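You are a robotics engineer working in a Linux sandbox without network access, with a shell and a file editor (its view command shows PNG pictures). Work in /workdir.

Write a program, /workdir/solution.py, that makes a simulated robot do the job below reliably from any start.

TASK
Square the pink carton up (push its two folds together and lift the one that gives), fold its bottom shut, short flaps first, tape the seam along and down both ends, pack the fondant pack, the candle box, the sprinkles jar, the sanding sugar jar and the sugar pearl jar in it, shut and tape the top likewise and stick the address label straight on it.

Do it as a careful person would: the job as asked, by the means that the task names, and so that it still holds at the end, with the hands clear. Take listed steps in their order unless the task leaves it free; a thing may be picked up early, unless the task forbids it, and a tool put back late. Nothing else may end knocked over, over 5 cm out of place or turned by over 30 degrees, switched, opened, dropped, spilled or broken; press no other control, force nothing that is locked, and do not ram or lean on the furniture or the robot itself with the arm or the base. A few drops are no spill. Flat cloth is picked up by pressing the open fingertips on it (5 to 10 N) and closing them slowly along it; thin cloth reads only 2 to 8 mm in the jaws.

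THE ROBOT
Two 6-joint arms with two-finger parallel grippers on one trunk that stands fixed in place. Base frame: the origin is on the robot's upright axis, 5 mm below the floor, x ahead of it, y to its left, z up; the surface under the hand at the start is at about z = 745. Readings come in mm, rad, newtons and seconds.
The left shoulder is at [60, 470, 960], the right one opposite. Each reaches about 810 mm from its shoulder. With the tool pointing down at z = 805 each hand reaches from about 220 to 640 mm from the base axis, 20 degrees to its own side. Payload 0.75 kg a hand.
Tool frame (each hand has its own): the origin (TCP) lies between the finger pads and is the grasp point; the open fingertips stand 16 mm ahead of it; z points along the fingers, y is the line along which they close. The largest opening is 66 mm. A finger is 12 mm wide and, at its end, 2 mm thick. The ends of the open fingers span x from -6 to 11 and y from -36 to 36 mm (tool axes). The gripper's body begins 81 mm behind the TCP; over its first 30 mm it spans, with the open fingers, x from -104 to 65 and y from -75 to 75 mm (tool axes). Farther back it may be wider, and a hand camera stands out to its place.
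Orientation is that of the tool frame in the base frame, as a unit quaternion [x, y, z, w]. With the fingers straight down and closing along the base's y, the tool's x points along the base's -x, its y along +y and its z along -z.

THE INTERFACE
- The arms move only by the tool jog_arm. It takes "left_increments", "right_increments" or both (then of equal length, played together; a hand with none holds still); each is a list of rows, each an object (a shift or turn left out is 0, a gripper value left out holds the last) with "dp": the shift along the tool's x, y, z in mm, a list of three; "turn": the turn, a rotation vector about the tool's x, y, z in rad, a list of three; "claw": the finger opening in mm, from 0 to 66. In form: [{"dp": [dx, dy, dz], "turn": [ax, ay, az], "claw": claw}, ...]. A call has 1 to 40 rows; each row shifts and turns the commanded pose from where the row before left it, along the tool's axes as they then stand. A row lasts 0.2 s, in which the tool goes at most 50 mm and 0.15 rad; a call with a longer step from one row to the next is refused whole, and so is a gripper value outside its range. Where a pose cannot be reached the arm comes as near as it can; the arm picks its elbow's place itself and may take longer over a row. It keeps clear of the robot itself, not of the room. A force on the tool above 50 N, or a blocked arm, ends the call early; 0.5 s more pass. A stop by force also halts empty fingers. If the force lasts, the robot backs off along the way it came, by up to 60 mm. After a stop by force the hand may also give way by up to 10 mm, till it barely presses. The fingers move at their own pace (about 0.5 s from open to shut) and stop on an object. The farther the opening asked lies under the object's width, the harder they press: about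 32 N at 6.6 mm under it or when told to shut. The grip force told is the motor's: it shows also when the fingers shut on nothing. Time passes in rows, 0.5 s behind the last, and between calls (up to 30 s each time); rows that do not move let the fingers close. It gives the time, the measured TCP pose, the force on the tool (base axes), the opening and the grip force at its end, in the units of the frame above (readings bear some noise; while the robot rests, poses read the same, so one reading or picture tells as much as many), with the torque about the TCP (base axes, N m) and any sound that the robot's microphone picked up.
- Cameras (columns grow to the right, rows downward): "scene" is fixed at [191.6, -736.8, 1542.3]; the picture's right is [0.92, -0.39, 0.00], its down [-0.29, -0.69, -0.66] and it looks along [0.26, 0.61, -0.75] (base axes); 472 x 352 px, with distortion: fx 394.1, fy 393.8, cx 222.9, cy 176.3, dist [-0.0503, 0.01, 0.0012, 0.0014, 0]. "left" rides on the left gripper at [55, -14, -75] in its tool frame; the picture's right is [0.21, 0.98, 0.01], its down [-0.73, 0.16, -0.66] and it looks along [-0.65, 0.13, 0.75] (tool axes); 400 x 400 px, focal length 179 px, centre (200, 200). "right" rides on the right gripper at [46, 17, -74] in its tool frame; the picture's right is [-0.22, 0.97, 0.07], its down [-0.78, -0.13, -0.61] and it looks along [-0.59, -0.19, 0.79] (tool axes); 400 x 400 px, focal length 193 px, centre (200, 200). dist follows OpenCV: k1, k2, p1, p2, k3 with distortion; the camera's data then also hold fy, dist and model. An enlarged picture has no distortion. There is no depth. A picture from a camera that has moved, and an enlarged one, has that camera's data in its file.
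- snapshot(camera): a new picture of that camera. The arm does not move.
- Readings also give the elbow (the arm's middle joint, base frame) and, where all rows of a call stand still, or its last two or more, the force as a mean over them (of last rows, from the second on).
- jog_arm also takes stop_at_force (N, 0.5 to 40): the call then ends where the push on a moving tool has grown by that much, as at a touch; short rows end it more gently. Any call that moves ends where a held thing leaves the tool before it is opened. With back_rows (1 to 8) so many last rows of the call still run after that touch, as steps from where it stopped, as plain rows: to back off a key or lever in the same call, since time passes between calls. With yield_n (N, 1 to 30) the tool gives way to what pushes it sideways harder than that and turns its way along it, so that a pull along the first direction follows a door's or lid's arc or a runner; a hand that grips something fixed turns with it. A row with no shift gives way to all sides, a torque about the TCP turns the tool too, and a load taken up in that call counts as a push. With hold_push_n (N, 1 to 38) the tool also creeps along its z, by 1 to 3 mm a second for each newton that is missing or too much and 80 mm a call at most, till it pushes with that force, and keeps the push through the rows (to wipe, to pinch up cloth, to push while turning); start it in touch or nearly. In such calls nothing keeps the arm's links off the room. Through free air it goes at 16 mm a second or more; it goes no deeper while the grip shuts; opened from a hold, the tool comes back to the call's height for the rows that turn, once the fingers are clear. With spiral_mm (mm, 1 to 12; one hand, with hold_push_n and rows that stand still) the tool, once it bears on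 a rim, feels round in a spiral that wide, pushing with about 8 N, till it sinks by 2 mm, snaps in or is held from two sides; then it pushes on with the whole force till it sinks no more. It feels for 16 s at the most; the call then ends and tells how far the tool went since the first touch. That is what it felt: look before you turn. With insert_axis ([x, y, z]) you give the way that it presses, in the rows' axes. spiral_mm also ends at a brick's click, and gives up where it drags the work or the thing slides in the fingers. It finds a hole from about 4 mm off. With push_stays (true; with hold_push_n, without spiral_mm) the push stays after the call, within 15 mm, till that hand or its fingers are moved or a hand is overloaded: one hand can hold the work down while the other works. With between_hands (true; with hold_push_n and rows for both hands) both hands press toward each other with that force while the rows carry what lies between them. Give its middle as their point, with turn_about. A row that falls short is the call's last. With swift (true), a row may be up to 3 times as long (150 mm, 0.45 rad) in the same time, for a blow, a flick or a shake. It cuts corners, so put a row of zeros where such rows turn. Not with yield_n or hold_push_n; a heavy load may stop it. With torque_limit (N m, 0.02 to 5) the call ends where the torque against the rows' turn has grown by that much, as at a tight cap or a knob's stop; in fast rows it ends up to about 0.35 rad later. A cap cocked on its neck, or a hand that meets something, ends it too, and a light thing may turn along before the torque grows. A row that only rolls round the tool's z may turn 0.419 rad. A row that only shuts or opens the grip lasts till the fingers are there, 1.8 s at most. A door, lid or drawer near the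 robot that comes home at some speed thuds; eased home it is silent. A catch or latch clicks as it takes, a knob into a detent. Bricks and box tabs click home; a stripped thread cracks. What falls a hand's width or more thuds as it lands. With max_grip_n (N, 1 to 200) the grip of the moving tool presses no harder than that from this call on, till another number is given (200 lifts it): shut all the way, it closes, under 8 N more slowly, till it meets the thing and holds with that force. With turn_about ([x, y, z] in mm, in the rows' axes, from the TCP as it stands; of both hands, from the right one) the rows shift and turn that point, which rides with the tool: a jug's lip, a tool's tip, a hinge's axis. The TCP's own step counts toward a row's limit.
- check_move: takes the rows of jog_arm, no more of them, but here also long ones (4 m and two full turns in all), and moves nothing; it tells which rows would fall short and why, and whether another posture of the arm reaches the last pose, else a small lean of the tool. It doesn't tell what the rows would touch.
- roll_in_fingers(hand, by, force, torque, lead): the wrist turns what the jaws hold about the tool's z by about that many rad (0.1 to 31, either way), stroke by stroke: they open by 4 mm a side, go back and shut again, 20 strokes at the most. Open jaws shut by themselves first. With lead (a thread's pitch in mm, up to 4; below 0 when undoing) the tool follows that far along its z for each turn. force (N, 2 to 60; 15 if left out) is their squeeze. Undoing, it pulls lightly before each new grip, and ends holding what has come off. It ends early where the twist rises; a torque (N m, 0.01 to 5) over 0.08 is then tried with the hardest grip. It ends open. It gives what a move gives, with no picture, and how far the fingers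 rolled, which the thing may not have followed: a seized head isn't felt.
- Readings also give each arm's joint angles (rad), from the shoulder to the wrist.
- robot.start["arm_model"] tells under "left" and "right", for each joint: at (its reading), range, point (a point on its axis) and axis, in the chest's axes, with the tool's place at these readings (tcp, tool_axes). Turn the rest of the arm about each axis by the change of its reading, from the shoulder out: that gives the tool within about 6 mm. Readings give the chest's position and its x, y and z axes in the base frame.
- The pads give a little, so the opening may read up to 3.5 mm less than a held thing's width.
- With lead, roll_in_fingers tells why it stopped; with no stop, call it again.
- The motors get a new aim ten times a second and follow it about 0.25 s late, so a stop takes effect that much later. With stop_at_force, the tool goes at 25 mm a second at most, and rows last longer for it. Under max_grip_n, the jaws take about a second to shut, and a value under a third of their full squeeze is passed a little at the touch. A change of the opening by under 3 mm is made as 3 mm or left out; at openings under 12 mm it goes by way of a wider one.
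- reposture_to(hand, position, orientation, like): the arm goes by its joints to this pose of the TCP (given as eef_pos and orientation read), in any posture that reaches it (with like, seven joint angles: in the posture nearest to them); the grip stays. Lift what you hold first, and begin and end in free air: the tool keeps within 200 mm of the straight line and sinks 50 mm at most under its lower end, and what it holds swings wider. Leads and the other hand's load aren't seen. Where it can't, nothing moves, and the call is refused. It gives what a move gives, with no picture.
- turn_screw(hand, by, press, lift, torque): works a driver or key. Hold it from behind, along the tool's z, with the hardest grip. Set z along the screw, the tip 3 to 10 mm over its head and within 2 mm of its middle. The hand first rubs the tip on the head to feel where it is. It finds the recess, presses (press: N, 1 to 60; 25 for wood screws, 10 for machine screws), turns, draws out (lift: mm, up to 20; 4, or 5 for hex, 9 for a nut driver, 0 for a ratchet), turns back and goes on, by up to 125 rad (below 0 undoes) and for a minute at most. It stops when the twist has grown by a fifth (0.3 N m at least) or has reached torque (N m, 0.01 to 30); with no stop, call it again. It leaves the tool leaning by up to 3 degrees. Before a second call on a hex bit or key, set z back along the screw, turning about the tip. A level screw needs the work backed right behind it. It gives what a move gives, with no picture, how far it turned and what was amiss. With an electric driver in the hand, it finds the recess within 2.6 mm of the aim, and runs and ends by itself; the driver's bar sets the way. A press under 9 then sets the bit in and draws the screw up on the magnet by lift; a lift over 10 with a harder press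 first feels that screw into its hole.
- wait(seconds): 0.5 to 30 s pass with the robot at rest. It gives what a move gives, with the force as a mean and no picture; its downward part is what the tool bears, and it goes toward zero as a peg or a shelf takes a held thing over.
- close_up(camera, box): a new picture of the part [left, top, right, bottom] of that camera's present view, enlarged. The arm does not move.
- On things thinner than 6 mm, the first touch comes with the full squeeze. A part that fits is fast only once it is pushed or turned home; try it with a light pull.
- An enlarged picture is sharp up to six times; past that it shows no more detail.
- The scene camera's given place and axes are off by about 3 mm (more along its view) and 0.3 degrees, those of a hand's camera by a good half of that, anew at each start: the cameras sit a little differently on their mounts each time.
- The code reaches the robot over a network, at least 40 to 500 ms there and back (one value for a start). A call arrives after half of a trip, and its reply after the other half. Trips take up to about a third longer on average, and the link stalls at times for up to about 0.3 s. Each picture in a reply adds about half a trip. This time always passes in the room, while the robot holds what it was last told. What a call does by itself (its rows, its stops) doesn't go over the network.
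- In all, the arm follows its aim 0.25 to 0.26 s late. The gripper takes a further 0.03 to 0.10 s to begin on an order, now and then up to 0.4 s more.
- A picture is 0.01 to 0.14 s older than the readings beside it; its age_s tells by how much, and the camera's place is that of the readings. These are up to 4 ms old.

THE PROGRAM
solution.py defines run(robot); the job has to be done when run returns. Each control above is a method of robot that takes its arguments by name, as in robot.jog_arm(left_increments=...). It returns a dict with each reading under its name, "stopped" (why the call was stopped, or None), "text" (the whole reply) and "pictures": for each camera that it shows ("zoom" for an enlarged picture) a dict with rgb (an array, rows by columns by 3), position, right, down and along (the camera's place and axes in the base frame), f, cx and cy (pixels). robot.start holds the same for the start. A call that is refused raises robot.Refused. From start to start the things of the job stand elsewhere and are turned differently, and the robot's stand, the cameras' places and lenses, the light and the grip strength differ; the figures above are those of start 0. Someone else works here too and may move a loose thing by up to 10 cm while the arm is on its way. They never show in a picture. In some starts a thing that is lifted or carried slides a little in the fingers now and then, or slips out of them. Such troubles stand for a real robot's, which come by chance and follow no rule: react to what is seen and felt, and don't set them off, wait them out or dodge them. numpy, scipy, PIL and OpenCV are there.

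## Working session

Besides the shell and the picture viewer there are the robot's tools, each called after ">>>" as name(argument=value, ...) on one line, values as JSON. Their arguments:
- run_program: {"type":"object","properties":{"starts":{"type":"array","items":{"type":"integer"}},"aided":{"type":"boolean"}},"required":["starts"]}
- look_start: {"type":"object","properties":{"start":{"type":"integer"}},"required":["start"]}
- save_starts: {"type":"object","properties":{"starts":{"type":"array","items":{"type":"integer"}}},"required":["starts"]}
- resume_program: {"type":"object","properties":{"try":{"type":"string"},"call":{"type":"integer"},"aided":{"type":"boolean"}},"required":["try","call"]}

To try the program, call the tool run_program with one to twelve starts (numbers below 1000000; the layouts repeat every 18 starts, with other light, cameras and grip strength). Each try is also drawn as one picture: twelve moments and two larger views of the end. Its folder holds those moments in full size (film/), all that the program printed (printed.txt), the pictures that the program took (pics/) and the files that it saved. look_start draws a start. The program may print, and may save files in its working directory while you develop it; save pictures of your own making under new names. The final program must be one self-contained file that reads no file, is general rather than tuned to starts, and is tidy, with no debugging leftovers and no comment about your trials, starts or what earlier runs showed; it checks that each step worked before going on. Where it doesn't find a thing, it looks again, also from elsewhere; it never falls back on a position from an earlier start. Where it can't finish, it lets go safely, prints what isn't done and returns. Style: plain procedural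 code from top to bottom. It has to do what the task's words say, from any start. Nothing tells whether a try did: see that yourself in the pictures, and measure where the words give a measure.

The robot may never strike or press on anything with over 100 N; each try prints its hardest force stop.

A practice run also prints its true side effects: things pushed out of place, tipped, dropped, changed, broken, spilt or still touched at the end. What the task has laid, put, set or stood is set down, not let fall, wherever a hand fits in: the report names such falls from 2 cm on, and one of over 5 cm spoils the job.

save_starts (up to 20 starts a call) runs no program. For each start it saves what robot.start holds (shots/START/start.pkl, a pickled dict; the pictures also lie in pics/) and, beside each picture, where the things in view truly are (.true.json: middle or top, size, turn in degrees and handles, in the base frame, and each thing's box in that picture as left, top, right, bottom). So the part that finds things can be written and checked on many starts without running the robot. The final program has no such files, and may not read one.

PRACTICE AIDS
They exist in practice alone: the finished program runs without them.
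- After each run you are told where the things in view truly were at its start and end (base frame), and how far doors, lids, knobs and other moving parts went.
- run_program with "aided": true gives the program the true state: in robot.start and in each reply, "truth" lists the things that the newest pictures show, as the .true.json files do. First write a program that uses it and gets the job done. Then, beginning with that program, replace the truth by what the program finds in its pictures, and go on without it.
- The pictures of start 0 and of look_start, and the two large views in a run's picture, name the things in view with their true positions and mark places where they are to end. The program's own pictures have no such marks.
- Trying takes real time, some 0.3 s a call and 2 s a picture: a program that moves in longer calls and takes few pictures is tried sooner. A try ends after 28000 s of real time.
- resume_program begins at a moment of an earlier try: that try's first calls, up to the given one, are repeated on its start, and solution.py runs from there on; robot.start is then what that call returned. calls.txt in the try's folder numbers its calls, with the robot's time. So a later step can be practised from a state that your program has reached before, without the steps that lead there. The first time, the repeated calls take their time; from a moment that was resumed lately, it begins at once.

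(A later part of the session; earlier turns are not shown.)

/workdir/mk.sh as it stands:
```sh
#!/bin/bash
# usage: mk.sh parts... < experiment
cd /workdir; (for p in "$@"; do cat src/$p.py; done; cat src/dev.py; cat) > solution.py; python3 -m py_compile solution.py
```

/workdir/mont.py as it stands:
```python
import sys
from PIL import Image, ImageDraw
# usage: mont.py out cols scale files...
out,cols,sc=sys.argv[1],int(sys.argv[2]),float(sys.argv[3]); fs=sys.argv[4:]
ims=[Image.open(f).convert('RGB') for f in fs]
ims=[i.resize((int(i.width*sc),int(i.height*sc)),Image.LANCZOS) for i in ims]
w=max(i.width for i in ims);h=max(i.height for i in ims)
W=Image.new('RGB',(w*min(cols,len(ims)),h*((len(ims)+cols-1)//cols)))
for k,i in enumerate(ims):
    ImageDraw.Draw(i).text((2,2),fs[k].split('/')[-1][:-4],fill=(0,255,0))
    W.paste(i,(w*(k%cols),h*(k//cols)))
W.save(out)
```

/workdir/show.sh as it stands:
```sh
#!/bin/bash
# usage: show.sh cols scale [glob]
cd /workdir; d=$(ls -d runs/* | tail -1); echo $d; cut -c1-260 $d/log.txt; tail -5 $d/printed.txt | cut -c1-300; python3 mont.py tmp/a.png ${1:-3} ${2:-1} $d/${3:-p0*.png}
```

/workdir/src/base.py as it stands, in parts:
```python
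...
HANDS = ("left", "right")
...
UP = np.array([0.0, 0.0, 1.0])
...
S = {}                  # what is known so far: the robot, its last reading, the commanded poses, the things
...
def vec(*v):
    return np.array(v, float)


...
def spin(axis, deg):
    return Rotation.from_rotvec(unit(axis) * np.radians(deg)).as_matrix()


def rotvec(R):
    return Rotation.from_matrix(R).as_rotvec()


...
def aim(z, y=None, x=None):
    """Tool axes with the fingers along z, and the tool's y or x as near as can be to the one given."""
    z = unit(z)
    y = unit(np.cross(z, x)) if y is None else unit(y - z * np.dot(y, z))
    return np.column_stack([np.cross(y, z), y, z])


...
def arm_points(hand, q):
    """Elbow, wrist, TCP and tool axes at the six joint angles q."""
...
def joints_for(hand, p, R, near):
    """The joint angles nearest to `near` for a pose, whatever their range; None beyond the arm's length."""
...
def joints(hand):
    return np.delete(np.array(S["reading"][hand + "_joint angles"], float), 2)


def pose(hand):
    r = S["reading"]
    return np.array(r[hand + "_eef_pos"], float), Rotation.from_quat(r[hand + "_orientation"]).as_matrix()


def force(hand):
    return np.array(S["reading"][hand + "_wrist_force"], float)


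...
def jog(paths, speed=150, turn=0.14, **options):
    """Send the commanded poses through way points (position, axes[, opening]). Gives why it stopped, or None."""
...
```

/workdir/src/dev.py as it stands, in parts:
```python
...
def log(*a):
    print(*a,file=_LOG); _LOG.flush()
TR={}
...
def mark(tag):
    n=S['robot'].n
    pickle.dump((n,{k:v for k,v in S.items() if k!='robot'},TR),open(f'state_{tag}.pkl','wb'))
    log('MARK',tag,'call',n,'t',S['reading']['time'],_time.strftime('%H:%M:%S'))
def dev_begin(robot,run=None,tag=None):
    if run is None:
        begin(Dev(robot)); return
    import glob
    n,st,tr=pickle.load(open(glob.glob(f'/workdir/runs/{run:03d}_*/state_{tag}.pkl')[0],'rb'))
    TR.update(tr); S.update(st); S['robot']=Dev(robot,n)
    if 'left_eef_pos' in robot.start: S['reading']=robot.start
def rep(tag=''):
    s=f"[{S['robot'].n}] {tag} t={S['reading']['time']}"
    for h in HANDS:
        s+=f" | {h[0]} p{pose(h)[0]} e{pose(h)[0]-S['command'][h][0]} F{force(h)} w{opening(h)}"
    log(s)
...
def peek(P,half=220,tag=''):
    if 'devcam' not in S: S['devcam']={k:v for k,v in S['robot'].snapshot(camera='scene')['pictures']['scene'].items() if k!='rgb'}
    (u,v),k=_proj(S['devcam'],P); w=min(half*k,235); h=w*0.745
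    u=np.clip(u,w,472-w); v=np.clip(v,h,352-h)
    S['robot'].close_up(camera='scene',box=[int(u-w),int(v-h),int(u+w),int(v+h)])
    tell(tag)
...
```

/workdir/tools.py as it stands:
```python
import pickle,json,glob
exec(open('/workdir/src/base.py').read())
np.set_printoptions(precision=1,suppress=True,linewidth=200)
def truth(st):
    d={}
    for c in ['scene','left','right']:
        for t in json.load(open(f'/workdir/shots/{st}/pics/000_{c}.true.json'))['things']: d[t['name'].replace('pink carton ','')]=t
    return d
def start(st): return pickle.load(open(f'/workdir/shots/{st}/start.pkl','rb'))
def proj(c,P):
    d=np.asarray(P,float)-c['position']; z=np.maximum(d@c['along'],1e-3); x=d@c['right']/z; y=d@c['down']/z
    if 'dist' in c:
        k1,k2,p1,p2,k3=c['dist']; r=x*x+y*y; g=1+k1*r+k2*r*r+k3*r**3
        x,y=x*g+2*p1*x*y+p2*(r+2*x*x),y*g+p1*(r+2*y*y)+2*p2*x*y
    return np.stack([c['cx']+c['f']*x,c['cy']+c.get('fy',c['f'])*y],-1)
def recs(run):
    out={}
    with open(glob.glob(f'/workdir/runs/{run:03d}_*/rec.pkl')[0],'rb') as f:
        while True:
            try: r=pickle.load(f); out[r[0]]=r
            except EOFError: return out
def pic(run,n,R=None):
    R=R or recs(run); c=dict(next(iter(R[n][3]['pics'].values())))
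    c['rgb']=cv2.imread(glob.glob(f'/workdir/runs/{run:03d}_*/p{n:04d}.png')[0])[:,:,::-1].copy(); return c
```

```bash
cd /workdir; ./show.sh 3 1
```

```text
runs/007_start6
[431.5 -74.8 739. ] -91.0
[3]  t=6.5 | l p[463.2  91.8 793.7] e[ 5.2 -0.2  4.7] F[-2.9  2.8  4.9] w42.3 | r p[ 280.   -69.1 1039.1] e[ 0.3 -0.2  0. ] F[-0.9 -1.1 -0.4] w65.9
[10]  t=21.5 | l p[337.7 127.1 792.1] e[ 4.7 -0.9  3.1] F[ 1.2 -0.6  3.6] w42.6 | r p[ 280.   -69.1 1039.1] e[ 0.3 -0.2  0. ] F[-0.2 -1.6 -0.5] w65.9
  [16] stopped in row 2 (left hand): the force on the tool changed by as much as was asked; the commanded pose now lies on the row's line, as far along as the tool got
[16] left t=35.6 | l p[431.3  68.8 755.5] e[0.7 4.5 0. ] F[-2.   1.3  0.4] w39.8 | r p[ 423.4 -339.   809.7] e[-3.4  4.   3.7] F[ 2.1  0.2 -1. ] w65.9
[17] right t=38.0 | l p[431.3  68.8 755.5] e[0.7 4.5 0. ] F[-1.7  1.9 -0.1] w39.8 | r p[ 422.  -338.7  773.5] e[-4.8  4.3  7.5] F[-5.7 -0.9  4.9] w65.9
MARK down call 17 t 38.0 11:10:10
[19]  TRUE bbf=0 lbf=0 rbf=-0 btf=0 ftf=0 ltf=0 bw=178 lw=2 carton:[432 -75 740] y-91 t0 inside:[387 -74 817] y-91 tNone
[20]  t=40.2 | l p[435.2  60.  758.2] e[ 4.9 11.7  1.7] F[-8.1 11.3  6.6] w39.9 | r p[ 428.5 -315.2  772.5] e[ 1.1 -7.2  6.5] F[ 0.8 -7.3  2.9] w65.9
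[21]  TRUE bbf=0 fbf=0 lbf=0 btf=0 ftf=0 ltf=0 bw=178 lw=2 carton:[436 -58 740] y-92 t0 inside:[392 -57 817] y-92 tNone
[22] 15 t=41.8 | l p[436.6  60.8 758.1] e[ 6.3 12.5  1.6] F[-8.5 10.8  6.3] w39.9 | r p[ 429.4 -313.2  798.1] e[ 1.9 -9.8 -2.8] F[ 6.  -6.8 -7.5] w65.9
[23]  TRUE bbf=0 lbf=0 rbf=-0 btf=0 ftf=0 ltf=0 bw=178 lw=2 carton:[437 -57 748] y-92 t4 inside:[393 -51 824] y-92 tNone
[24] 45 t=44.1 | l p[446.6  70.8 758. ] e[16.3 22.5  1.5] F[-7.  14.7  8.3] w39.6 | r p[ 434.7 -293.4  858.5] e[  6.6 -24.9  -2.9] F[ -0.9 -12.9  -2.5] w65.9
[25]  TRUE bbf=0 lbf=0 rbf=-0 btf=0 ftf=0 ltf=0 bw=178 lw=2 carton:[449 -46 766] y-91 t14 inside:[405 -27 840] y-91 tNone
[26] 90 t=46.9 | l p[443.6  67.2 757. ] e[13.3 18.9  0.5] F[-4.8 10.2  5.5] w39.8 | r p[ 434.3 -178.4  917.4] e[ 4.5 -5.4 16.4] F[-5.3 -4.7 10.8] w64.5
[27]  TRUE bbf=0 lbf=0 rbf=-0 btf=0 ltf=0 bw=94 lw=86 rw=86 carton:[453 -60 740] y-91 t0 inside:[408 -59 817] y-91 tNone
[28] 115 t=49.0 | l p[445.   65.7 761. ] e[14.7 17.4  4.5] F[-4.4 13.1  7.1] w40.0 | r p[ 446.7 -130.9  911.5] e[ 15.9 -14.9  23.2] F[ -4.3 -11.1  14.9] w64.3
[29]  TRUE bbf=0 lbf=0 rbf=-0 ltf=0 rtf=-0 bw=74 lw=106 rw=106 carton:[456 -65 740] y-91 t0 inside:[411 -64 817] y-91 tNone
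MARK up call 29 t 49.0 11:10:24
[30]  t=52.2 | l p[432.   54.5 759.4] e[1.7 6.2 2.9] F[-4.9  4.7  4.6] w40.0 | r p[ 425.2 -242.9  888.4] e[-3.3  3.1  0.1] F[ 7.5  2.3 -4.4] w65.9
[31]  TRUE bbf=0 lbf=0 rbf=-0 btf=0 ltf=0 bw=117 lw=63 rw=63 carton:[439 -69 740] y-92 t0 inside:[394 -68 817] y-92 tNone
[33]  TRUE bbf=0 lbf=0 rbf=-0 btf=0 ltf=0 bw=117 lw=63 rw=63 carton:[439 -69 740] y-92 t0 inside:[394 -68 817] y-92 tNone
```

View /workdir/tmp/a.png

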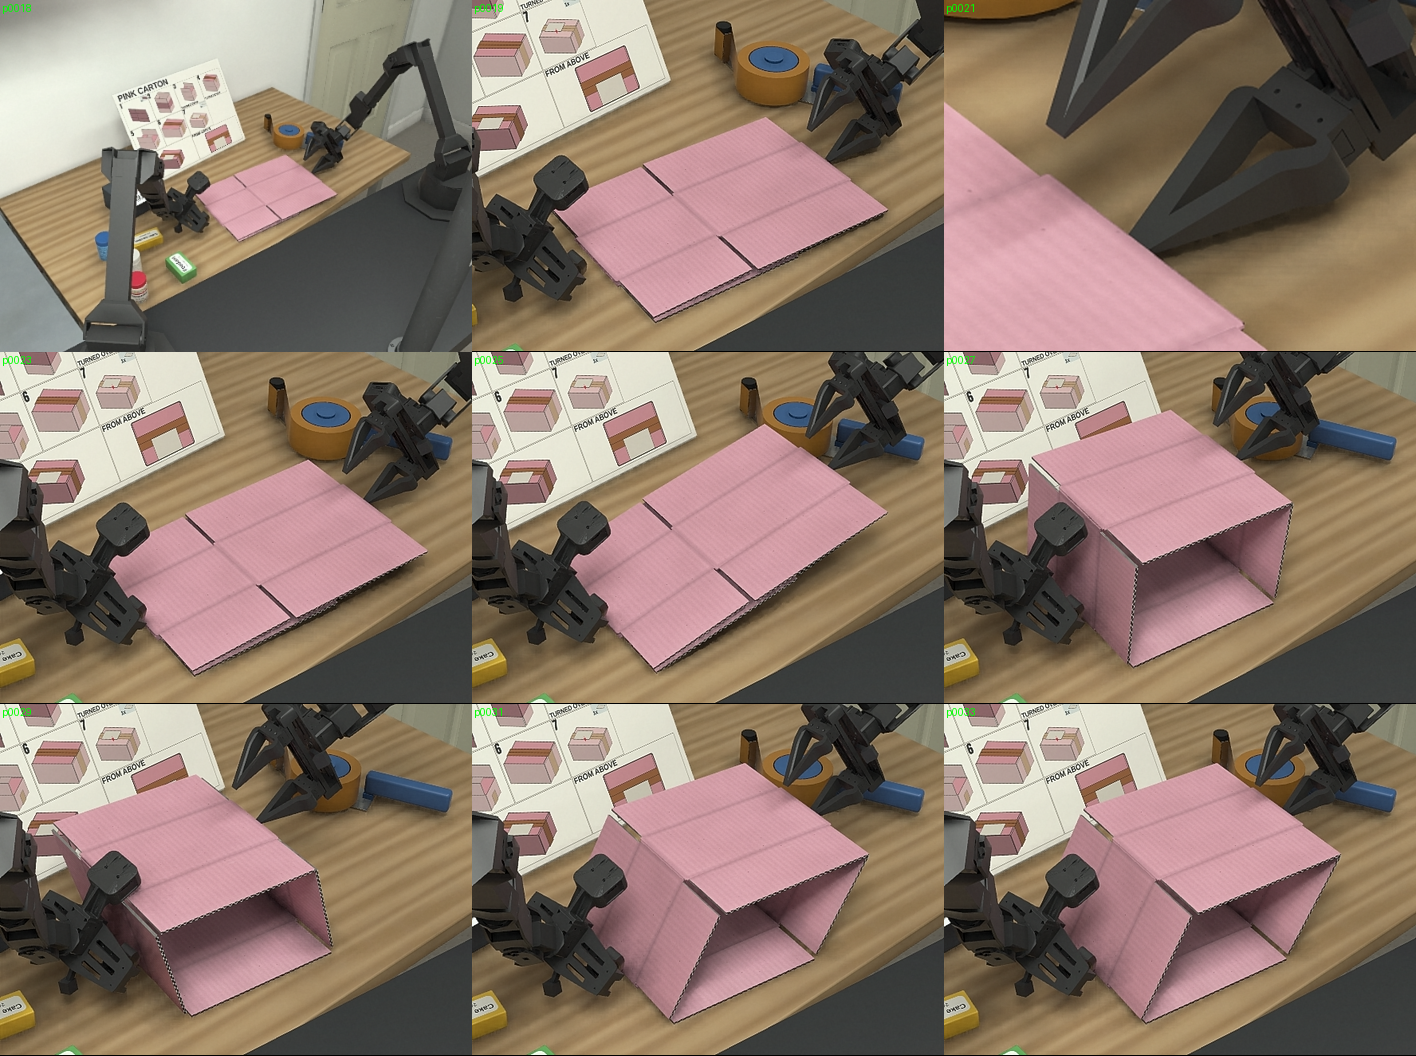

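```bash
cd /workdir; ./mk.sh base <<'E'
def run(robot):
    dev_begin(robot,7,'up')
    C,a,b,T=S['C'],S['a'],S['b'],S['T']
    pl,RL=S['command']['left']; pr,RR=S['command']['right']
    V=C+20*a+70*UP
    H=pr-135*(np.cos(np.radians(115))*a+np.sin(np.radians(115))*UP)
    arc=lambda d0,d1,r=135:[(H+r*(np.cos(t)*a+np.sin(t)*UP),RR) for t in np.radians(np.linspace(d0,d1,8))]
    jog({'right':arc(115,30)+[(H+190*a+70*UP,RR)]},speed=80); peek(V,300,'free')
    jog({'right':arc(30,115)},speed=80); peek(V,300,'again')
    jog({'left':[(pl-60*a+20*UP,RL),(pl-170*a+120*UP,RL)]}); peek(V,300,'left off'); rep()
    jog({'right':arc(115,150,145)},speed=60); peek(V,300,'150'); rep()
    S['robot'].wait(seconds=3)
    jog({'right':arc(150,90,160)+[(H+150*a+150*UP,RR)]},speed=80); peek(V,300,'free')
    S['robot'].wait(seconds=20); peek(V,300,'later')
    mark('sq')
E
```

```text
(no output)
```

>>> resume_program(try="007_start6", call=29, aided=true)

```text
start 6: the program ran to its end; ended at 97 s after 13 calls; force stops 0; side effects: none; picture: runs/008_start6/film.png
truly, at the start (base frame, mm): pink carton middle [432.0, -75.0, 740.0], turned -91.0 degrees; fondant pack middle [306.0, 216.0, 754.0], turned 5.0 degrees; pink carton inside top [387.0, -74.0, 817.0], turned -91.0 degrees; candle box middle [445.0, 245.0, 751.0], turned 86.0 degrees; sprinkles jar middle [333.0, 128.0, 772.0], turned -109.0 degrees; sanding sugar jar middle [458.0, 92.0, 772.0], turned 113.0 degrees; sugar pearl jar middle [368.0, 320.0, 772.0], turned 46.0 degrees; address label middle [582.0, 206.0, 813.0], turned -80.0 degrees; pink carton left bottom flap middle [348.0, -38.0, 747.0], turned to 0.0 degrees (shut 90.0, open 0.0); pink carton front bottom flap middle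 [343.0, -73.0, 740.0], turned to 0.0 degrees (shut 90.0, open 0.0); pink carton back bottom flap middle [339.0, -223.0, 749.0], turned to 0.0 degrees (shut 90.0, open 0.0); pink carton left wall middle [433.0, -40.0, 747.0], turned to 2.0 degrees (shut 90.0, open 0.0); pink carton back wall middle [428.0, -225.0, 749.0], turned to 178.0 degrees (shut 90.0, open 0.0); pink carton left top flap middle [518.0, -42.0, 747.0], turned to 0.0 degrees (shut 90.0, open 0.0); pink carton front top flap middle [521.0, -78.0, 740.0], turned to 0.0 degrees (shut 90.0, open 0.0); label feeder middle [608.0, 210.0, 776.0], turned -80.0 degrees
truly, at the end (base frame, mm): pink carton middle [468.0, 58.0, 740.0], turned -108.0 degrees; fondant pack middle [306.0, 216.0, 754.0], turned 5.0 degrees; pink carton inside top [425.0, 72.0, 817.0], turned -108.0 degrees; candle box middle [445.0, 245.0, 751.0], turned 86.0 degrees; sprinkles jar middle [292.0, 340.0, 772.0], turned -108.0 degrees; sanding sugar jar middle [462.0, 351.0, 772.0], turned 113.0 degrees; sugar pearl jar middle [368.0, 320.0, 772.0], turned 46.0 degrees; address label middle [582.0, 206.0, 813.0], turned -80.0 degrees; pink carton left bottom flap middle [407.0, 144.0, 800.0], turned to 1.0 degrees (shut 90.0, open 0.0); pink carton left wall middle [487.0, 118.0, 800.0], turned to 49.7 degrees (shut 90.0, open 0.0); pink carton left top flap middle [568.0, 90.0, 800.0], turned to 1.5 degrees (shut 90.0, open 0.0); label feeder middle [608.0, 210.0, 776.0], turned -80.0 degrees; pink carton front bottom flap middle [383.0, 86.0, 740.0], turned to 0.1 degrees (shut 90.0, open 0.0); pink carton back bottom flap middle [353.0, -6.0, 858.0], turned to 0.1 degrees (shut 90.0, open 0.0); pink carton right top flap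 middle [498.0, -121.0, 798.0], turned to -0.0 degrees (shut 90.0, open 0.0); blue tape gun middle [593.0, -430.0, 767.0], turned 30.0 degrees
truly, parts that move: pink carton left bottom flap turns from 90 (shut) to 0 (open) degrees: 0 at the start, 0 to 1 on the way, 1 at the end; pink carton front bottom flap turns from 90 (shut) to 0 (open) degrees: 0 at the start, 0 to 0.1 on the way, 0.1 at the end; pink carton back bottom flap turns from 90 (shut) to 0 (open) degrees: 0 at the start, 0 to 0.1 on the way, 0.1 at the end; pink carton left wall turns from 90 (shut) to 0 (open) degrees: 2 at the start, 2 to 106.2 on the way, 49.7 at the end; pink carton back wall turns from 90 (shut) to 0 (open) degrees: 178 at the start, 73.8 to 178 on the way, 130.3 at the end; pink carton left top flap turns from 90 (shut) to 0 (open) degrees: 0 at the start, 0 to 8.3 on the way, 1.5 at the end; pink carton front top flap turns from 90 (shut) to 0 (open) degrees: 0 at the start, 0 to 0 on the way, 0 at the end; pink carton back top flap turns from 90 (shut) to 0 (open) degrees: 0 at the start, 0 to 0 on the way, 0 at the end
```

```bash
cd /workdir; ./show.sh 3 0.8
```

```text
runs/008_start6
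[31] free TRUE bbf=0 fbf=0 lbf=0 btf=0 ftf=0 ltf=0 bw=83 lw=97 carton:[453 -73 763] y-90 t12 inside:[408 -57 838] y-90 tNone
[33] again TRUE bbf=0 lbf=1 rbf=-0 ltf=0 rtf=-0 bw=75 lw=105 rw=105 carton:[472 -66 764] y-85 t12 inside:[426 -54 839] y-85 tNone
[35] left off TRUE bbf=0 lbf=1 rbf=-0 btf=0 ltf=0 bw=110 lw=70 rw=70 carton:[464  36 740] y-93 t0 inside:[419  39 817] y-93 tNone
[35]  t=61.4 | l p[434.  220.2 876.7] e[0.7 1.9 0.2] F[ 8.3 -3.3 -4.2] w40.0 | r p[ 426.9 -117.8  893.2] e[-3.9 -1.8  4.9] F[-6.7 -4.1  1.9] w65.9
[37] 150 TRUE bbf=0 lbf=1 rbf=-0 btf=0 rtf=-0 bw=90 lw=90 rw=90 carton:[468  59 740] y-108 t0 inside:[425  73 817] y-108 tNone
[37]  t=65.4 | l p[433.2 220.4 876.5] e[-0.1  2.1  0. ] F[ 8.4 -3.5 -5.1] w40.0 | r p[434.2 -48.1 864. ] e[ 2.2 -0.6 25.5] F[ -8.3 -10.4  17.5] w65.9
[40] free TRUE bbf=0 fbf=0 lbf=1 ltf=2 bw=130 lw=50 carton:[468  58 740] y-108 t0 inside:[425  72 817] y-108 tNone pe gun:[ 593 -430  767] y30 t0
[42] later TRUE bbf=0 fbf=0 lbf=1 ltf=2 bw=130 lw=50 carton:[468  58 740] y-108 t0 inside:[425  72 817] y-108 tNone pe gun:[ 593 -430  767] y30 t0
MARK sq call 42 t 75.1 11:13:13
```

View /workdir/tmp/a.png

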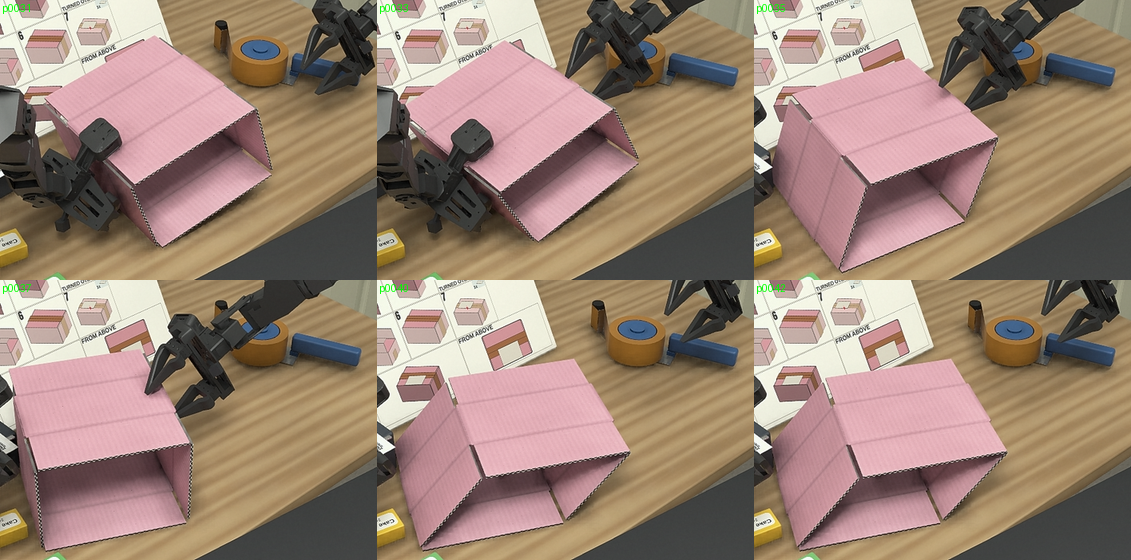

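```bash
cd /workdir; ./mk.sh base <<'E'
def run(robot):
    dev_begin(robot,7,'down'); S['robot'].n=14; S['command']={h:pose(h) for h in HANDS}
    C,a,b,T=S['C'],S['a'],S['b'],S['T']; V=C+70*UP
    RL=aim(-UP+1.3*a+0.3*b,x=-b); RR=aim(-UP-1.4*a,x=-b)
    tl=lambda p:p-RL@vec(0,34,16); tr=lambda p:p-RR@vec(0,-34,16)
    jog({'left':[(tl(C-128*a+130*UP),RL,66),(tl(C-128*a+30*UP),RL)],'right':[(tr(C+275*a+130*UP),RR,66),(tr(C+275*a+30*UP),RR,66)]})
    jog({'left':[(tl(C-128*a-2*UP),RL)],'right':[(tr(C+275*a-8*UP),RR)]},speed=50); rep()
    H=tr(C+105*a-8*UP)
    arc=lambda d0,d1,r=135:[(H+r*(np.cos(t)*a+np.sin(t)*UP),RR) for t in np.radians(np.linspace(d0,d1,8))]
    jog({'left':[(tl(C-95*a-4*UP),RL)],'right':arc(0,0)[:1]},speed=40); rep()
    jog({'right':arc(0,60)},speed=60); rep(); peek(V,300)
    jog({'right':arc(60,105)},speed=60); rep(); peek(V,300); mark('up')
    p,R=pose('right'); U=p+R@vec(0,34,16); th=np.radians(TR['left wall']['now']); log(U)
    H=U-150*(np.cos(th)*a+np.sin(th)*UP)
    def on(d,pre):
        t=np.radians(d); pitch=np.radians(35.5+(d-np.degrees(th))*0.6); R=aim(-np.sin(pitch)*UP-np.cos(pitch)*a,x=-b)
        return H+150*(np.cos(t)*a+np.sin(t)*UP)-pre*UP-10*a-R@vec(0,34,16),R
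    jog({'right':[on(np.degrees(th),30)]},speed=60); rep()
    pl=S['command']['left'][0]
    jog({'left':[(pl-50*a+20*UP,RL),(pl-200*a+200*UP,RL)]}); peek(V,300,'left off'); rep()
    jog({'right':[on(d,25) for d in (110,120,130,140)]},speed=60); rep(); peek(V,300)
    jog({'right':[on(d,10) for d in (150,160,170)]},speed=60); rep(); peek(V,300)
    mark('over')
    jog({'right':[on(d,0) for d in (160,150,140,130,120,110,100)]+[on(90,-20),on(90,-60)]},speed=80); rep(); peek(V,300)
    S['robot'].wait(seconds=20); peek(V,300,'later')
    mark('sq')
E
```

```text
(no output)
```

>>> resume_program(try="007_start6", call=14, aided=true)

```text
start 6: the program ran to its end; ended at 82 s after 19 calls; force stops 0; side effects: none; picture: runs/009_start6/film.png
truly, at the start (base frame, mm): pink carton middle [432.0, -75.0, 740.0], turned -91.0 degrees; fondant pack middle [306.0, 216.0, 754.0], turned 5.0 degrees; pink carton inside top [387.0, -74.0, 817.0], turned -91.0 degrees; candle box middle [445.0, 245.0, 751.0], turned 86.0 degrees; sprinkles jar middle [333.0, 128.0, 772.0], turned -109.0 degrees; sanding sugar jar middle [458.0, 92.0, 772.0], turned 113.0 degrees; sugar pearl jar middle [368.0, 320.0, 772.0], turned 46.0 degrees; address label middle [582.0, 206.0, 813.0], turned -80.0 degrees; pink carton left bottom flap middle [348.0, -38.0, 747.0], turned to 0.0 degrees (shut 90.0, open 0.0); pink carton front bottom flap middle [343.0, -73.0, 740.0], turned to 0.0 degrees (shut 90.0, open 0.0); pink carton back bottom flap middle [339.0, -223.0, 749.0], turned to 0.0 degrees (shut 90.0, open 0.0); pink carton left wall middle [433.0, -40.0, 747.0], turned to 2.0 degrees (shut 90.0, open 0.0); pink carton back wall middle [428.0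, -225.0, 749.0], turned to 178.0 degrees (shut 90.0, open 0.0); pink carton left top flap middle [518.0, -42.0, 747.0], turned to 0.0 degrees (shut 90.0, open 0.0); pink carton front top flap middle [521.0, -78.0, 740.0], turned to 0.0 degrees (shut 90.0, open 0.0); label feeder middle [608.0, 210.0, 776.0], turned -80.0 degrees
truly, at the end (base frame, mm): pink carton middle [437.0, 92.0, 740.0], turned -84.0 degrees; fondant pack middle [304.0, 224.0, 754.0], turned 4.0 degrees; pink carton inside top [393.0, 87.0, 817.0], turned -84.0 degrees; candle box middle [443.0, 258.0, 751.0], turned 92.0 degrees; sprinkles jar middle [292.0, 340.0, 772.0], turned -108.0 degrees; sanding sugar jar middle [462.0, 351.0, 772.0], turned 113.0 degrees; sugar pearl jar middle [368.0, 320.0, 772.0], turned 46.0 degrees; address label middle [582.0, 206.0, 813.0], turned -80.0 degrees; pink carton left wall middle [433.0, 127.0, 747.0], turned to 2.0 degrees (shut 90.0, open 0.0); pink carton left top flap middle [517.0, 137.0, 746.0], turned to 0.4 degrees (shut 90.0, open 0.0); label feeder middle [608.0, 210.0, 776.0], turned -80.0 degrees; blue tape gun middle [593.0, -430.0, 767.0], turned 30.0 degrees; pink carton left bottom flap middle [349.0, 118.0, 746.0], turned to 0.4 degrees (shut 90.0, open 0.0); pink carton right wall middle [457.0, -92.0, 743.0], turned to 2.0 degrees (shut 90.0, open 0.0); pink carton front top flap middle [525.0, 102.0, 740.0], turned to -0.0 degrees (shut 90.0, open 0.0); pink carton right bottom flap middle [373.0, -101.0, 743.0], turned to -0.1 degrees (shut 90.0, open 0.0)
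truly, parts that move: pink carton left bottom flap turns from 90 (shut) to 0 (open) degrees: 0 at the start, 0 to 0.4 on the way, 0.4 at the end; pink carton front bottom flap turns from 90 (shut) to 0 (open) degrees: 0 at the start, 0 to 0 on the way, -0 at the end; pink carton back bottom flap turns from 90 (shut) to 0 (open) degrees: 0 at the start, 0 to 0 on the way, 0 at the end; pink carton left wall turns from 90 (shut) to 0 (open) degrees: 2 at the start, 2 to 2.1 on the way, 2 at the end; pink carton back wall turns from 90 (shut) to 0 (open) degrees: 178 at the start, 178 to 178 on the way, 178 at the end; pink carton left top flap turns from 90 (shut) to 0 (open) degrees: 0 at the start, 0 to 0.4 on the way, 0.4 at the end; pink carton front top flap turns from 90 (shut) to 0 (open) degrees: 0 at the start, 0 to 0 on the way, -0 at the end; pink carton back top flap turns from 90 (shut) to 0 (open) degrees: 0 at the start, 0 to 0 on the way, 0 at the end
```

```bash
cd /workdir; ./show.sh 4 0.7
```

```text
runs/009_start6
[16]  t=35.0 | l p[437.7  47.2 779.9] e[7.  2.2 6.4] F[-6.2  5.8  5.8] w65.9 | r p[ 424.9 -337.6  771.8] e[-1.9  5.4  3.8] F[-5.6  0.7  4.1] w65.9
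[17]  t=36.7 | l p[443.1  19.7 779.4] e[13.   7.7  7.9] F[-6.4  8.9  5.4] w65.9 | r p[ 428.  -306.1  770. ] e[0.6 1.9 2. ] F[ 2.6 -1.9  0.9] w65.9
[18]  t=40.4 | l p[440.3  16.8 778.9] e[10.2  4.8  7.4] F[-6.4  8.5  4.7] w65.9 | r p[ 423.4 -240.6  877.5] e[-5.2 -0.1 -7.4] F[ 0.4 -0.4 -5.8] w65.9
[20]  TRUE bbf=0 lbf=0 rbf=-0 btf=0 ftf=0 ltf=0 bw=178 lw=2 carton:[429 -74 783] y-94 t23 inside:[386 -40 854] y-94 tNone
[21]  t=44.7 | l p[474.6  47.9 778.2] e[44.5 35.9  6.7] F[-2.5 19.  11.1] w65.9 | r p[ 460.4 -182.2  902.7] e[ 30.  -44.1   4.3] F[ -8.  -26.7  11.8] w65.9
[22]  TRUE bbf=0 lbf=0 rbf=-0 btf=0 ftf=0 ltf=0 bw=178 lw=2 carton:[461 -37 794] y-95 t29 inside:[420   5 861] y-95 tNone
MARK up call 22 t 44.7 11:15:00
[ 463.2 -149.4  920.8]
[23]  t=46.9 | l p[476.7  49.4 778.5] e[46.6 37.4  7. ] F[-2.1 17.2  8.3] w65.9 | r p[ 476.8 -195.   877.6] e[ 14.  -22.8   5.2] F[ -8.7 -15.3   9.3] w65.9
[25] left off TRUE bbf=0 fbf=0 rbf=-0 btf=0 ftf=0 ltf=0 bw=178 lw=2 carton:[442 -14 783] y-89 t23 inside:[397  16 854] y-89 tNone
[25]  t=49.6 | l p[435.1 211.  973.1] e[ 1.5 -1.   1.6] F[ 5.9 -2.  -3.5] w65.9 | r p[ 458.5 -168.8  873.7] e[-4.3  3.4  1.3] F[-6.4 -1.7  3.3] w65.9
  [26] right hand out of reach, approached as far as the arm can: row 16 (row 16: the arm is stretched; short by 12.0 mm and 0.035 rad)
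[26]  t=53.8 | l p[434.3 211.3 974. ] e[ 0.7 -0.7  2.5] F[ 6.2 -3.3 -3.6] w65.9 | r p[463.4 -39.6 989.2] e[  -4.2 -142.6  -27.7] F[-6.3 -7.2 -1.8] w65.9
[27]  TRUE bbf=0 lbf=0 rbf=-0 btf=0 ftf=-0 ltf=0 bw=178 lw=2 carton:[440  82 820] y-89 t47 inside:[394 138 872] y-89 tNone
  [28] right hand out of reach, approached as far as the arm can: row 1 (row 1: the arm is stretched; short by 9.0 mm and 0.052 rad)
[28]  t=55.2 | l p[434.3 211.3 974. ] e[ 0.7 -0.7  2.5] F[ 6.  -2.4 -3.8] w65.9 | r p[463.2 -40.1 988.9] e[  -5.1 -186.3   21.9] F[-2.3 -3.6  0.8] w65.9
[29]  TRUE bbf=0 fbf=0 rbf=-0 btf=0 ftf=-0 ltf=0 bw=178 lw=2 carton:[434 115 811] y-87 t40 inside:[388 162 869] y-87 tNone
MARK over call 29 t 55.2 11:15:11
[30]  t=60.4 | l p[434.3 211.3 974. ] e[ 0.7 -0.7  2.5] F[ 6.6 -2.5 -5.1] w65.9 | r p[ 456.3 -273.6  929.6] e[  -9.1 -249.6 -210.7] F[ 3.5  1.9 -5.2] w65.9
[31]  TRUE fbf=-0 lbf=0 rbf=-0 ftf=-0 ltf=0 lw=2 carton:[437  92 740] y-84 t0 inside:[393  87 817] y-84 tNone pe gun:[ 593 -430  767] y30 t0
[33] later TRUE fbf=-0 lbf=0 rbf=-0 ftf=-0 ltf=0 lw=2 carton:[437  92 740] y-84 t0 inside:[393  87 817] y-84 tNone pe gun:[ 593 -430  767] y30 t0
MARK sq call 33 t 60.4 11:15:24
```

View /workdir/tmp/a.png

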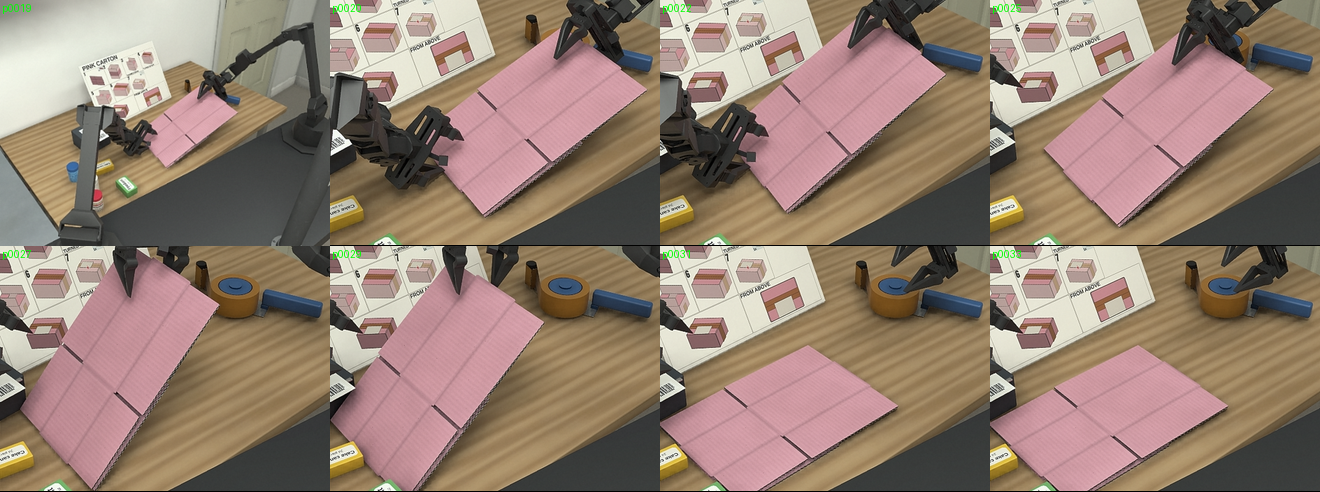

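```bash
cd /workdir; cat >> src/base.py <<'E'


def jacobian(hand, q):
    """Metres and radians at the TCP for each radian of each joint."""
    p, R = arm_points(hand, q)[2:]
    columns = []
    for nudge in 1e-5 * np.eye(6):
        p1, R1 = arm_points(hand, q + nudge)[2:]
        columns.append(np.r_[(p1 - p) / 1000, rotvec(R1 @ R.T)] / 1e-5)
    return np.column_stack(columns)
E
python3 - <<'E'
from tools import *
np.set_printoptions(precision=2)
for run,lo,hi in ((5,1,15),(9,16,25),(7,20,33)):
  R=recs(run); ns=sorted(R)
  for n,m in zip(ns,ns[1:]):
    if R[n][1]!='jog_arm' or not lo<=n<=hi: continue
    S['reading']=R[n][3]
    for h in HANDS[run==7:]:
        q=joints(h); qc=joints_for(h,*R[m][4][h],q); J=jacobian(h,q)
        tau=-J.T@np.r_[force(h),S['reading'][h+'_moment']]
        print(run,n,h[0],'Kdq',(qc-q)*[43,265,227,78,37,10.4],'tau',tau)
E
```

```text
5 1 l Kdq [ 0.03  2.79  0.58  1.01 -0.42  0.02] tau [0.38 1.46 1.37 0.15 0.44 0.02]
5 1 r Kdq [-0.19  0.29 -0.33 -1.75 -0.33  0.07] tau [ 0.58  1.11  0.64 -0.16 -0.16 -0.05]
5 4 l Kdq [ 0.03 -0.04 -0.4   1.09  0.12 -0.  ] tau [ 0.01  0.64 -0.12  0.02 -0.27 -0.01]
5 4 r Kdq [-0.1  -0.24 -0.33 -1.52 -0.33  0.06] tau [-0.58 -0.23 -1.69  0.45 -0.69  0.06]
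5 5 l Kdq [ 0.03 -0.58 -0.38  1.11  0.19 -0.01] tau [ 0.04  0.39 -0.45  0.03 -0.4   0.  ]
5 5 r Kdq [-0.1  -0.24 -0.33 -1.52 -0.33  0.06] tau [-0.29 -0.32 -1.53  0.46 -0.51  0.05]
5 6 l Kdq [ 0.03 -0.58 -0.38  1.11  0.19 -0.01] tau [ 0.22 -0.02 -0.15  0.14 -0.19  0.03]
5 6 r Kdq [-0.06 -2.31 -0.62 -2.43 -0.47  0.27] tau [ 0.33  1.09  0.82 -0.17  0.11  0.11]
5 7 l Kdq [ 0.03 -0.58 -0.38  1.11  0.19 -0.01] tau [ 0.11  0.93  0.31  0.07 -0.09 -0.01]
5 7 r Kdq [-0.06 -2.57 -0.48 -2.42 -0.49  0.21] tau [-0.1  -0.54 -0.35  0.2   0.07  0.14]
5 8 l Kdq [ 0.32  2.05 -2.82  1.1   0.18  0.05] tau [ 0.84 -0.94 -4.33  0.06 -2.79  0.05]
5 8 r Kdq [-0.07 -1.84  0.13 -1.81 -0.3   0.2 ] tau [-0.2  -0.48  0.05  0.26  0.1   0.22]
5 10 l Kdq [ 0.41  2.05 -2.37  1.41  0.14  0.05] tau [ 1.26 -0.36 -3.79  0.24 -2.61  0.08]
5 10 r Kdq [ 1.44 -1.06 -0.88 -0.68 -0.39  0.14] tau [ 3.48 -0.09  0.45  0.8   1.4   0.21]
5 12 l Kdq [ 0.75  2.05 -2.37  1.57 -0.01  0.05] tau [ 1.64 -0.01 -3.6   0.37 -2.59  0.08]
5 12 r Kdq [ 2.68 -0.01 -2.    0.01 -0.35  0.14] tau [ 5.55  1.48 -1.4   1.65  0.8   0.19]
5 14 l Kdq [ 2.22  2.05 -2.37  2.35 -0.34  0.05] tau [ 3.84  1.35 -2.66  0.9  -2.42  0.01]
5 14 r Kdq [ 2.98  0.56 -1.22 -0.06  0.19  0.27] tau [ 4.83  0.12 -2.25  2.02  0.62  0.47]
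9 16 l Kdq [ 0.32  3.76  2.18  3.3   0.76 -0.43] tau [-0.34  1.62 -1.32  0.31 -0.57 -0.01]
9 16 r Kdq [-0.35  1.17 -1.11 -0.93 -0.53 -0.02] tau [-1.04  0.27 -1.8   0.54 -1.31 -0.07]
9 17 l Kdq [ 1.    3.66  1.87  3.83  0.35 -0.37] tau [ 0.45  1.24 -1.9   0.41 -0.54  0.04]
9 17 r Kdq [-0.06 -0.06 -0.08 -0.99 -0.42  0.13] tau [ 0.9   0.85  1.15 -0.2   0.14  0.15]
9 18 l Kdq [ 0.7   3.66  2.32  3.83  0.35 -0.37] tau [ 0.25  0.9  -2.03  0.47 -0.51  0.07]
9 18 r Kdq [ 0.05 -4.47 -2.59 -0.7  -0.37  0.12] tau [-0.01 -2.25 -1.19  0.78  0.53  0.17]
9 21 l Kdq [ 3.93  3.66  2.32  3.91  0.79 -0.37] tau [ 6.65  3.56 -1.5   0.39  1.13  0.11]
9 21 r Kdq [ 4.77  4.65 -1.29  1.93 -0.38  0.13] tau [ 7.71  4.2  -1.88  2.45 -0.33  0.42]
9 23 l Kdq [ 4.1   3.66  2.32  3.91  0.86 -0.37] tau [ 6.2   2.25 -1.85  0.5   1.39  0.18]
9 23 r Kdq [ 2.37  4.24 -2.23 -0.15 -0.17  0.02] tau [ 3.96  3.21 -1.55  0.92 -1.16 -0.1 ]
9 24 l Kdq [-0.03 -0.69  2.47  0.68 -0.13 -0.1 ] tau [ 0.85 -1.52  0.63 -0.06  1.18  0.02]
9 24 r Kdq [-0.29  1.33 -1.78 -0.62 -0.17  0.02] tau [-1.19  1.02 -1.17  0.34 -1.14  0.02]
7 20 r Kdq [ 0.98  4.21 -2.06  0.31 -0.65 -0.1 ] tau [2.53 1.19 0.71 0.28 0.34 0.12]
7 22 r Kdq [ 1.17 -2.58 -0.38  0.11 -0.23 -0.03] tau [ 3.5  -1.58  1.36  0.2   2.67  0.12]
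7 24 r Kdq [ 2.86 -1.23 -1.36  1.09 -0.45 -0.08] tau [ 4.59 -1.05 -0.96  1.48  1.49  0.12]
7 26 r Kdq [ 1.    7.79  0.33 -0.83 -1.02 -0.07] tau [ 0.01  4.56  1.14 -0.36 -1.64  0.12]
7 28 r Kdq [ 2.02 11.42 -0.1  -0.9  -0.71 -0.07] tau [ 2.51  6.72  1.94 -0.19 -1.25  0.14]
7 30 r Kdq [-0.27 -1.49  0.51  0.09 -0.55 -0.22] tau [ 1.12 -1.21  1.53 -0.64  1.64 -0.15]
```

```bash
cd /workdir; ./mk.sh base <<'E'
def run(robot):
    dev_begin(robot,7,'up')
    C,a,b,T=S['C'],S['a'],S['b'],S['T']; V=C+70*UP
    pl,RL=S['command']['left']; pr,RR=S['command']['right']
    p,R=pose('right'); U=p+R@vec(0,34,16); th=np.radians(106); log(U)
    H=U-150*(np.cos(th)*a+np.sin(th)*UP)
    def on(d,pre):
        t=np.radians(d); pitch=np.radians(35.5+(d-np.degrees(th))*0.3); R=aim(-np.sin(pitch)*UP-np.cos(pitch)*a,x=-b)
        return H+150*(np.cos(t)*a+np.sin(t)*UP)-pre*UP-10*a-10*b-R@vec(0,34,16),R
    jog({'right':[on(106,40)]},speed=60); rep()
    R2=spin(b,-25)@RL
    jog({'left':[(pl-25*a+5*UP,spin(b,-10)@RL),(pl-120*a+100*UP,RL),(pl-220*a+200*UP,RL)]}); peek(V,300,'left off'); rep()
    jog({'right':[on(d,30) for d in (110,120,130,140)]},speed=60); rep(); peek(V,300)
    jog({'right':[on(d,10) for d in (150,160,170)]},speed=60); rep(); peek(V,300)
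    mark('over')
    jog({'right':[on(d,0) for d in (160,150,140,130,120,110,100)]+[on(90,-20),on(80,-80)]},speed=80); rep(); peek(V,300)
    S['robot'].wait(seconds=20); peek(V,300,'later')
    mark('sq')
E
```

```text
(no output)
```

>>> resume_program(try="007_start6", call=29, aided=true)

```text
start 6: the program ran to its end; ended at 86 s after 11 calls; force stops 0; side effects: none; picture: runs/010_start6/film.png
truly, at the start (base frame, mm): pink carton middle [432.0, -75.0, 740.0], turned -91.0 degrees; fondant pack middle [306.0, 216.0, 754.0], turned 5.0 degrees; pink carton inside top [387.0, -74.0, 817.0], turned -91.0 degrees; candle box middle [445.0, 245.0, 751.0], turned 86.0 degrees; sprinkles jar middle [333.0, 128.0, 772.0], turned -109.0 degrees; sanding sugar jar middle [458.0, 92.0, 772.0], turned 113.0 degrees; sugar pearl jar middle [368.0, 320.0, 772.0], turned 46.0 degrees; address label middle [582.0, 206.0, 813.0], turned -80.0 degrees; pink carton left bottom flap middle [348.0, -38.0, 747.0], turned to 0.0 degrees (shut 90.0, open 0.0); pink carton front bottom flap middle [343.0, -73.0, 740.0], turned to 0.0 degrees (shut 90.0, open 0.0); pink carton back bottom flap middle [339.0, -223.0, 749.0], turned to 0.0 degrees (shut 90.0, open 0.0); pink carton left wall middle [433.0, -40.0, 747.0], turned to 2.0 degrees (shut 90.0, open 0.0); pink carton back wall middle [428.0, -225.0, 749.0], turned to 178.0 degrees (shut 90.0, open 0.0); pink carton left top flap middle [518.0, -42.0, 747.0], turned to 0.0 degrees (shut 90.0, open 0.0); pink carton front top flap middle [521.0, -78.0, 740.0], turned to 0.0 degrees (shut 90.0, open 0.0); label feeder middle [608.0, 210.0, 776.0], turned -80.0 degrees
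truly, at the end (base frame, mm): pink carton middle [480.0, 106.0, 740.0], turned -106.0 degrees; fondant pack middle [306.0, 216.0, 754.0], turned 5.0 degrees; candle box middle [454.0, 273.0, 751.0], turned 75.0 degrees; sprinkles jar middle [292.0, 340.0, 772.0], turned -108.0 degrees; sanding sugar jar middle [462.0, 351.0, 772.0], turned 113.0 degrees; sugar pearl jar middle [368.0, 320.0, 772.0], turned 46.0 degrees; address label middle [606.0, 253.0, 813.0], turned -92.0 degrees; pink carton left bottom flap middle [419.0, 198.0, 806.0], turned to 1.2 degrees (shut 90.0, open 0.0); pink carton left wall middle [500.0, 175.0, 806.0], turned to 57.7 degrees (shut 90.0, open 0.0); pink carton back bottom flap middle [373.0, 54.0, 871.0], turned to 0.0 degrees (shut 90.0, open 0.0); pink carton right top flap middle [519.0, -63.0, 804.0], turned to -0.0 degrees (shut 90.0, open 0.0); pink carton right wall middle [438.0, -39.0, 804.0], turned to 57.7 degrees (shut 90.0, open 0.0); pink carton left top flap middle [582.0, 150.0, 806.0], turned to 1.7 degrees (shut 90.0, open 0.0); pink carton back wall middle [458.0, 29.0, 871.0], turned to 122.3 degrees (shut 90.0, open 0.0); pink carton back top flap middle [543.0, 4.0, 871.0], turned to 0.0 degrees (shut 90.0, open 0.0); pink carton front bottom flap middle [395.0, 131.0, 740.0], turned to 0.0 degrees (shut 90.0, open 0.0)
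truly, parts that move: pink carton left bottom flap turns from 90 (shut) to 0 (open) degrees: 0 at the start, 0 to 1.2 on the way, 1.2 at the end; pink carton front bottom flap turns from 90 (shut) to 0 (open) degrees: 0 at the start, 0 to 0 on the way, 0 at the end; pink carton back bottom flap turns from 90 (shut) to 0 (open) degrees: 0 at the start, 0 to 0 on the way, 0 at the end; pink carton left wall turns from 90 (shut) to 0 (open) degrees: 2 at the start, 2 to 120.5 on the way, 57.7 at the end; pink carton back wall turns from 90 (shut) to 0 (open) degrees: 178 at the start, 59.5 to 178 on the way, 122.3 at the end; pink carton left top flap turns from 90 (shut) to 0 (open) degrees: 0 at the start, 0 to 1.7 on the way, 1.7 at the end; pink carton front top flap turns from 90 (shut) to 0 (open) degrees: 0 at the start, 0 to 0 on the way, 0 at the end; pink carton right wall turns from 90 (shut) to 0 (open) degrees: 106.2 at the start, 57.7 to 120.5 on the way, 57.7 at the end
```

```bash
cd /workdir; ./show.sh 5 0.6
```

```text
runs/010_start6
[448.3 -98.7 931. ]
[30]  t=50.4 | l p[436.8  60.1 757.6] e[ 6.5 11.8  1.1] F[-3.6  7.4  2.7] w40.0 | r p[ 437.2 -123.4  884.9] e[-0.7 -2.1 12.3] F[-5.9 -5.6  9.1] w65.2
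[32] left off TRUE bbf=0 lbf=1 rbf=-0 btf=0 rtf=-0 bw=110 lw=70 rw=70 carton:[461  28 740] y-94 t0 inside:[416  31 817] y-94 tNone
[32]  t=53.5 | l p[429.2 270.3 952. ] e[-5.   2.  -4.5] F[-0.1  0.2 -6.3] w40.0 | r p[ 434.3 -122.1  878.4] e[-3.6 -0.8  5.8] F[-2.9 -3.8  2.9] w65.9
[33]  t=56.7 | l p[428.4 270.3 952.2] e[-5.8  2.  -4.3] F[-0.4 -0.6 -5.7] w40.0 | r p[446.9 -61.3 869.9] e[  7.7 -10.8  29. ] F[-17.9 -25.5  20.3] w66.6
[34]  TRUE bbf=0 lbf=1 rbf=-0 btf=0 rtf=-0 bw=99 lw=81 rw=81 carton:[475  55 740] y-102 t0 inside:[431  64 817] y-102 tNone
[35]  t=59.3 | l p[428.4 270.3 952.2] e[-5.8  2.  -4.3] F[-0.7 -0.6 -6.1] w40.0 | r p[459.7  -6.8 876.3] e[20.  12.4 80. ] F[-15.7 -18.6  35.9] w66.2
[36]  TRUE bbf=0 lbf=1 rbf=-0 btf=0 rtf=-0 bw=96 lw=84 rw=84 carton:[485 100 740] y-103 t0 inside:[442 110 817] y-103 tNone
MARK over call 36 t 59.3 11:16:53
[37]  t=64.7 | l p[428.5 270.3 952.2] e[-5.7  2.  -4.3] F[-1.1 -0.8 -5.8] w40.0 | r p[ 433.1 -185.   986.5] e[-3.7  0.9 -5.4] F[ 0.5  0.5 -6.6] w65.9
[38]  TRUE bbf=0 lbf=1 btf=0 ltf=2 rtf=-0 bw=122 lw=58 rw=58 carton:[480 106 740] y-106 t0 inside:[438 119 817] y-106 tNone
[40] later TRUE bbf=0 lbf=1 btf=0 ltf=2 rtf=-0 bw=122 lw=58 rw=58 carton:[480 106 740] y-106 t0 inside:[438 119 817] y-106 tNone
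MARK sq call 40 t 64.7 11:17:09
```

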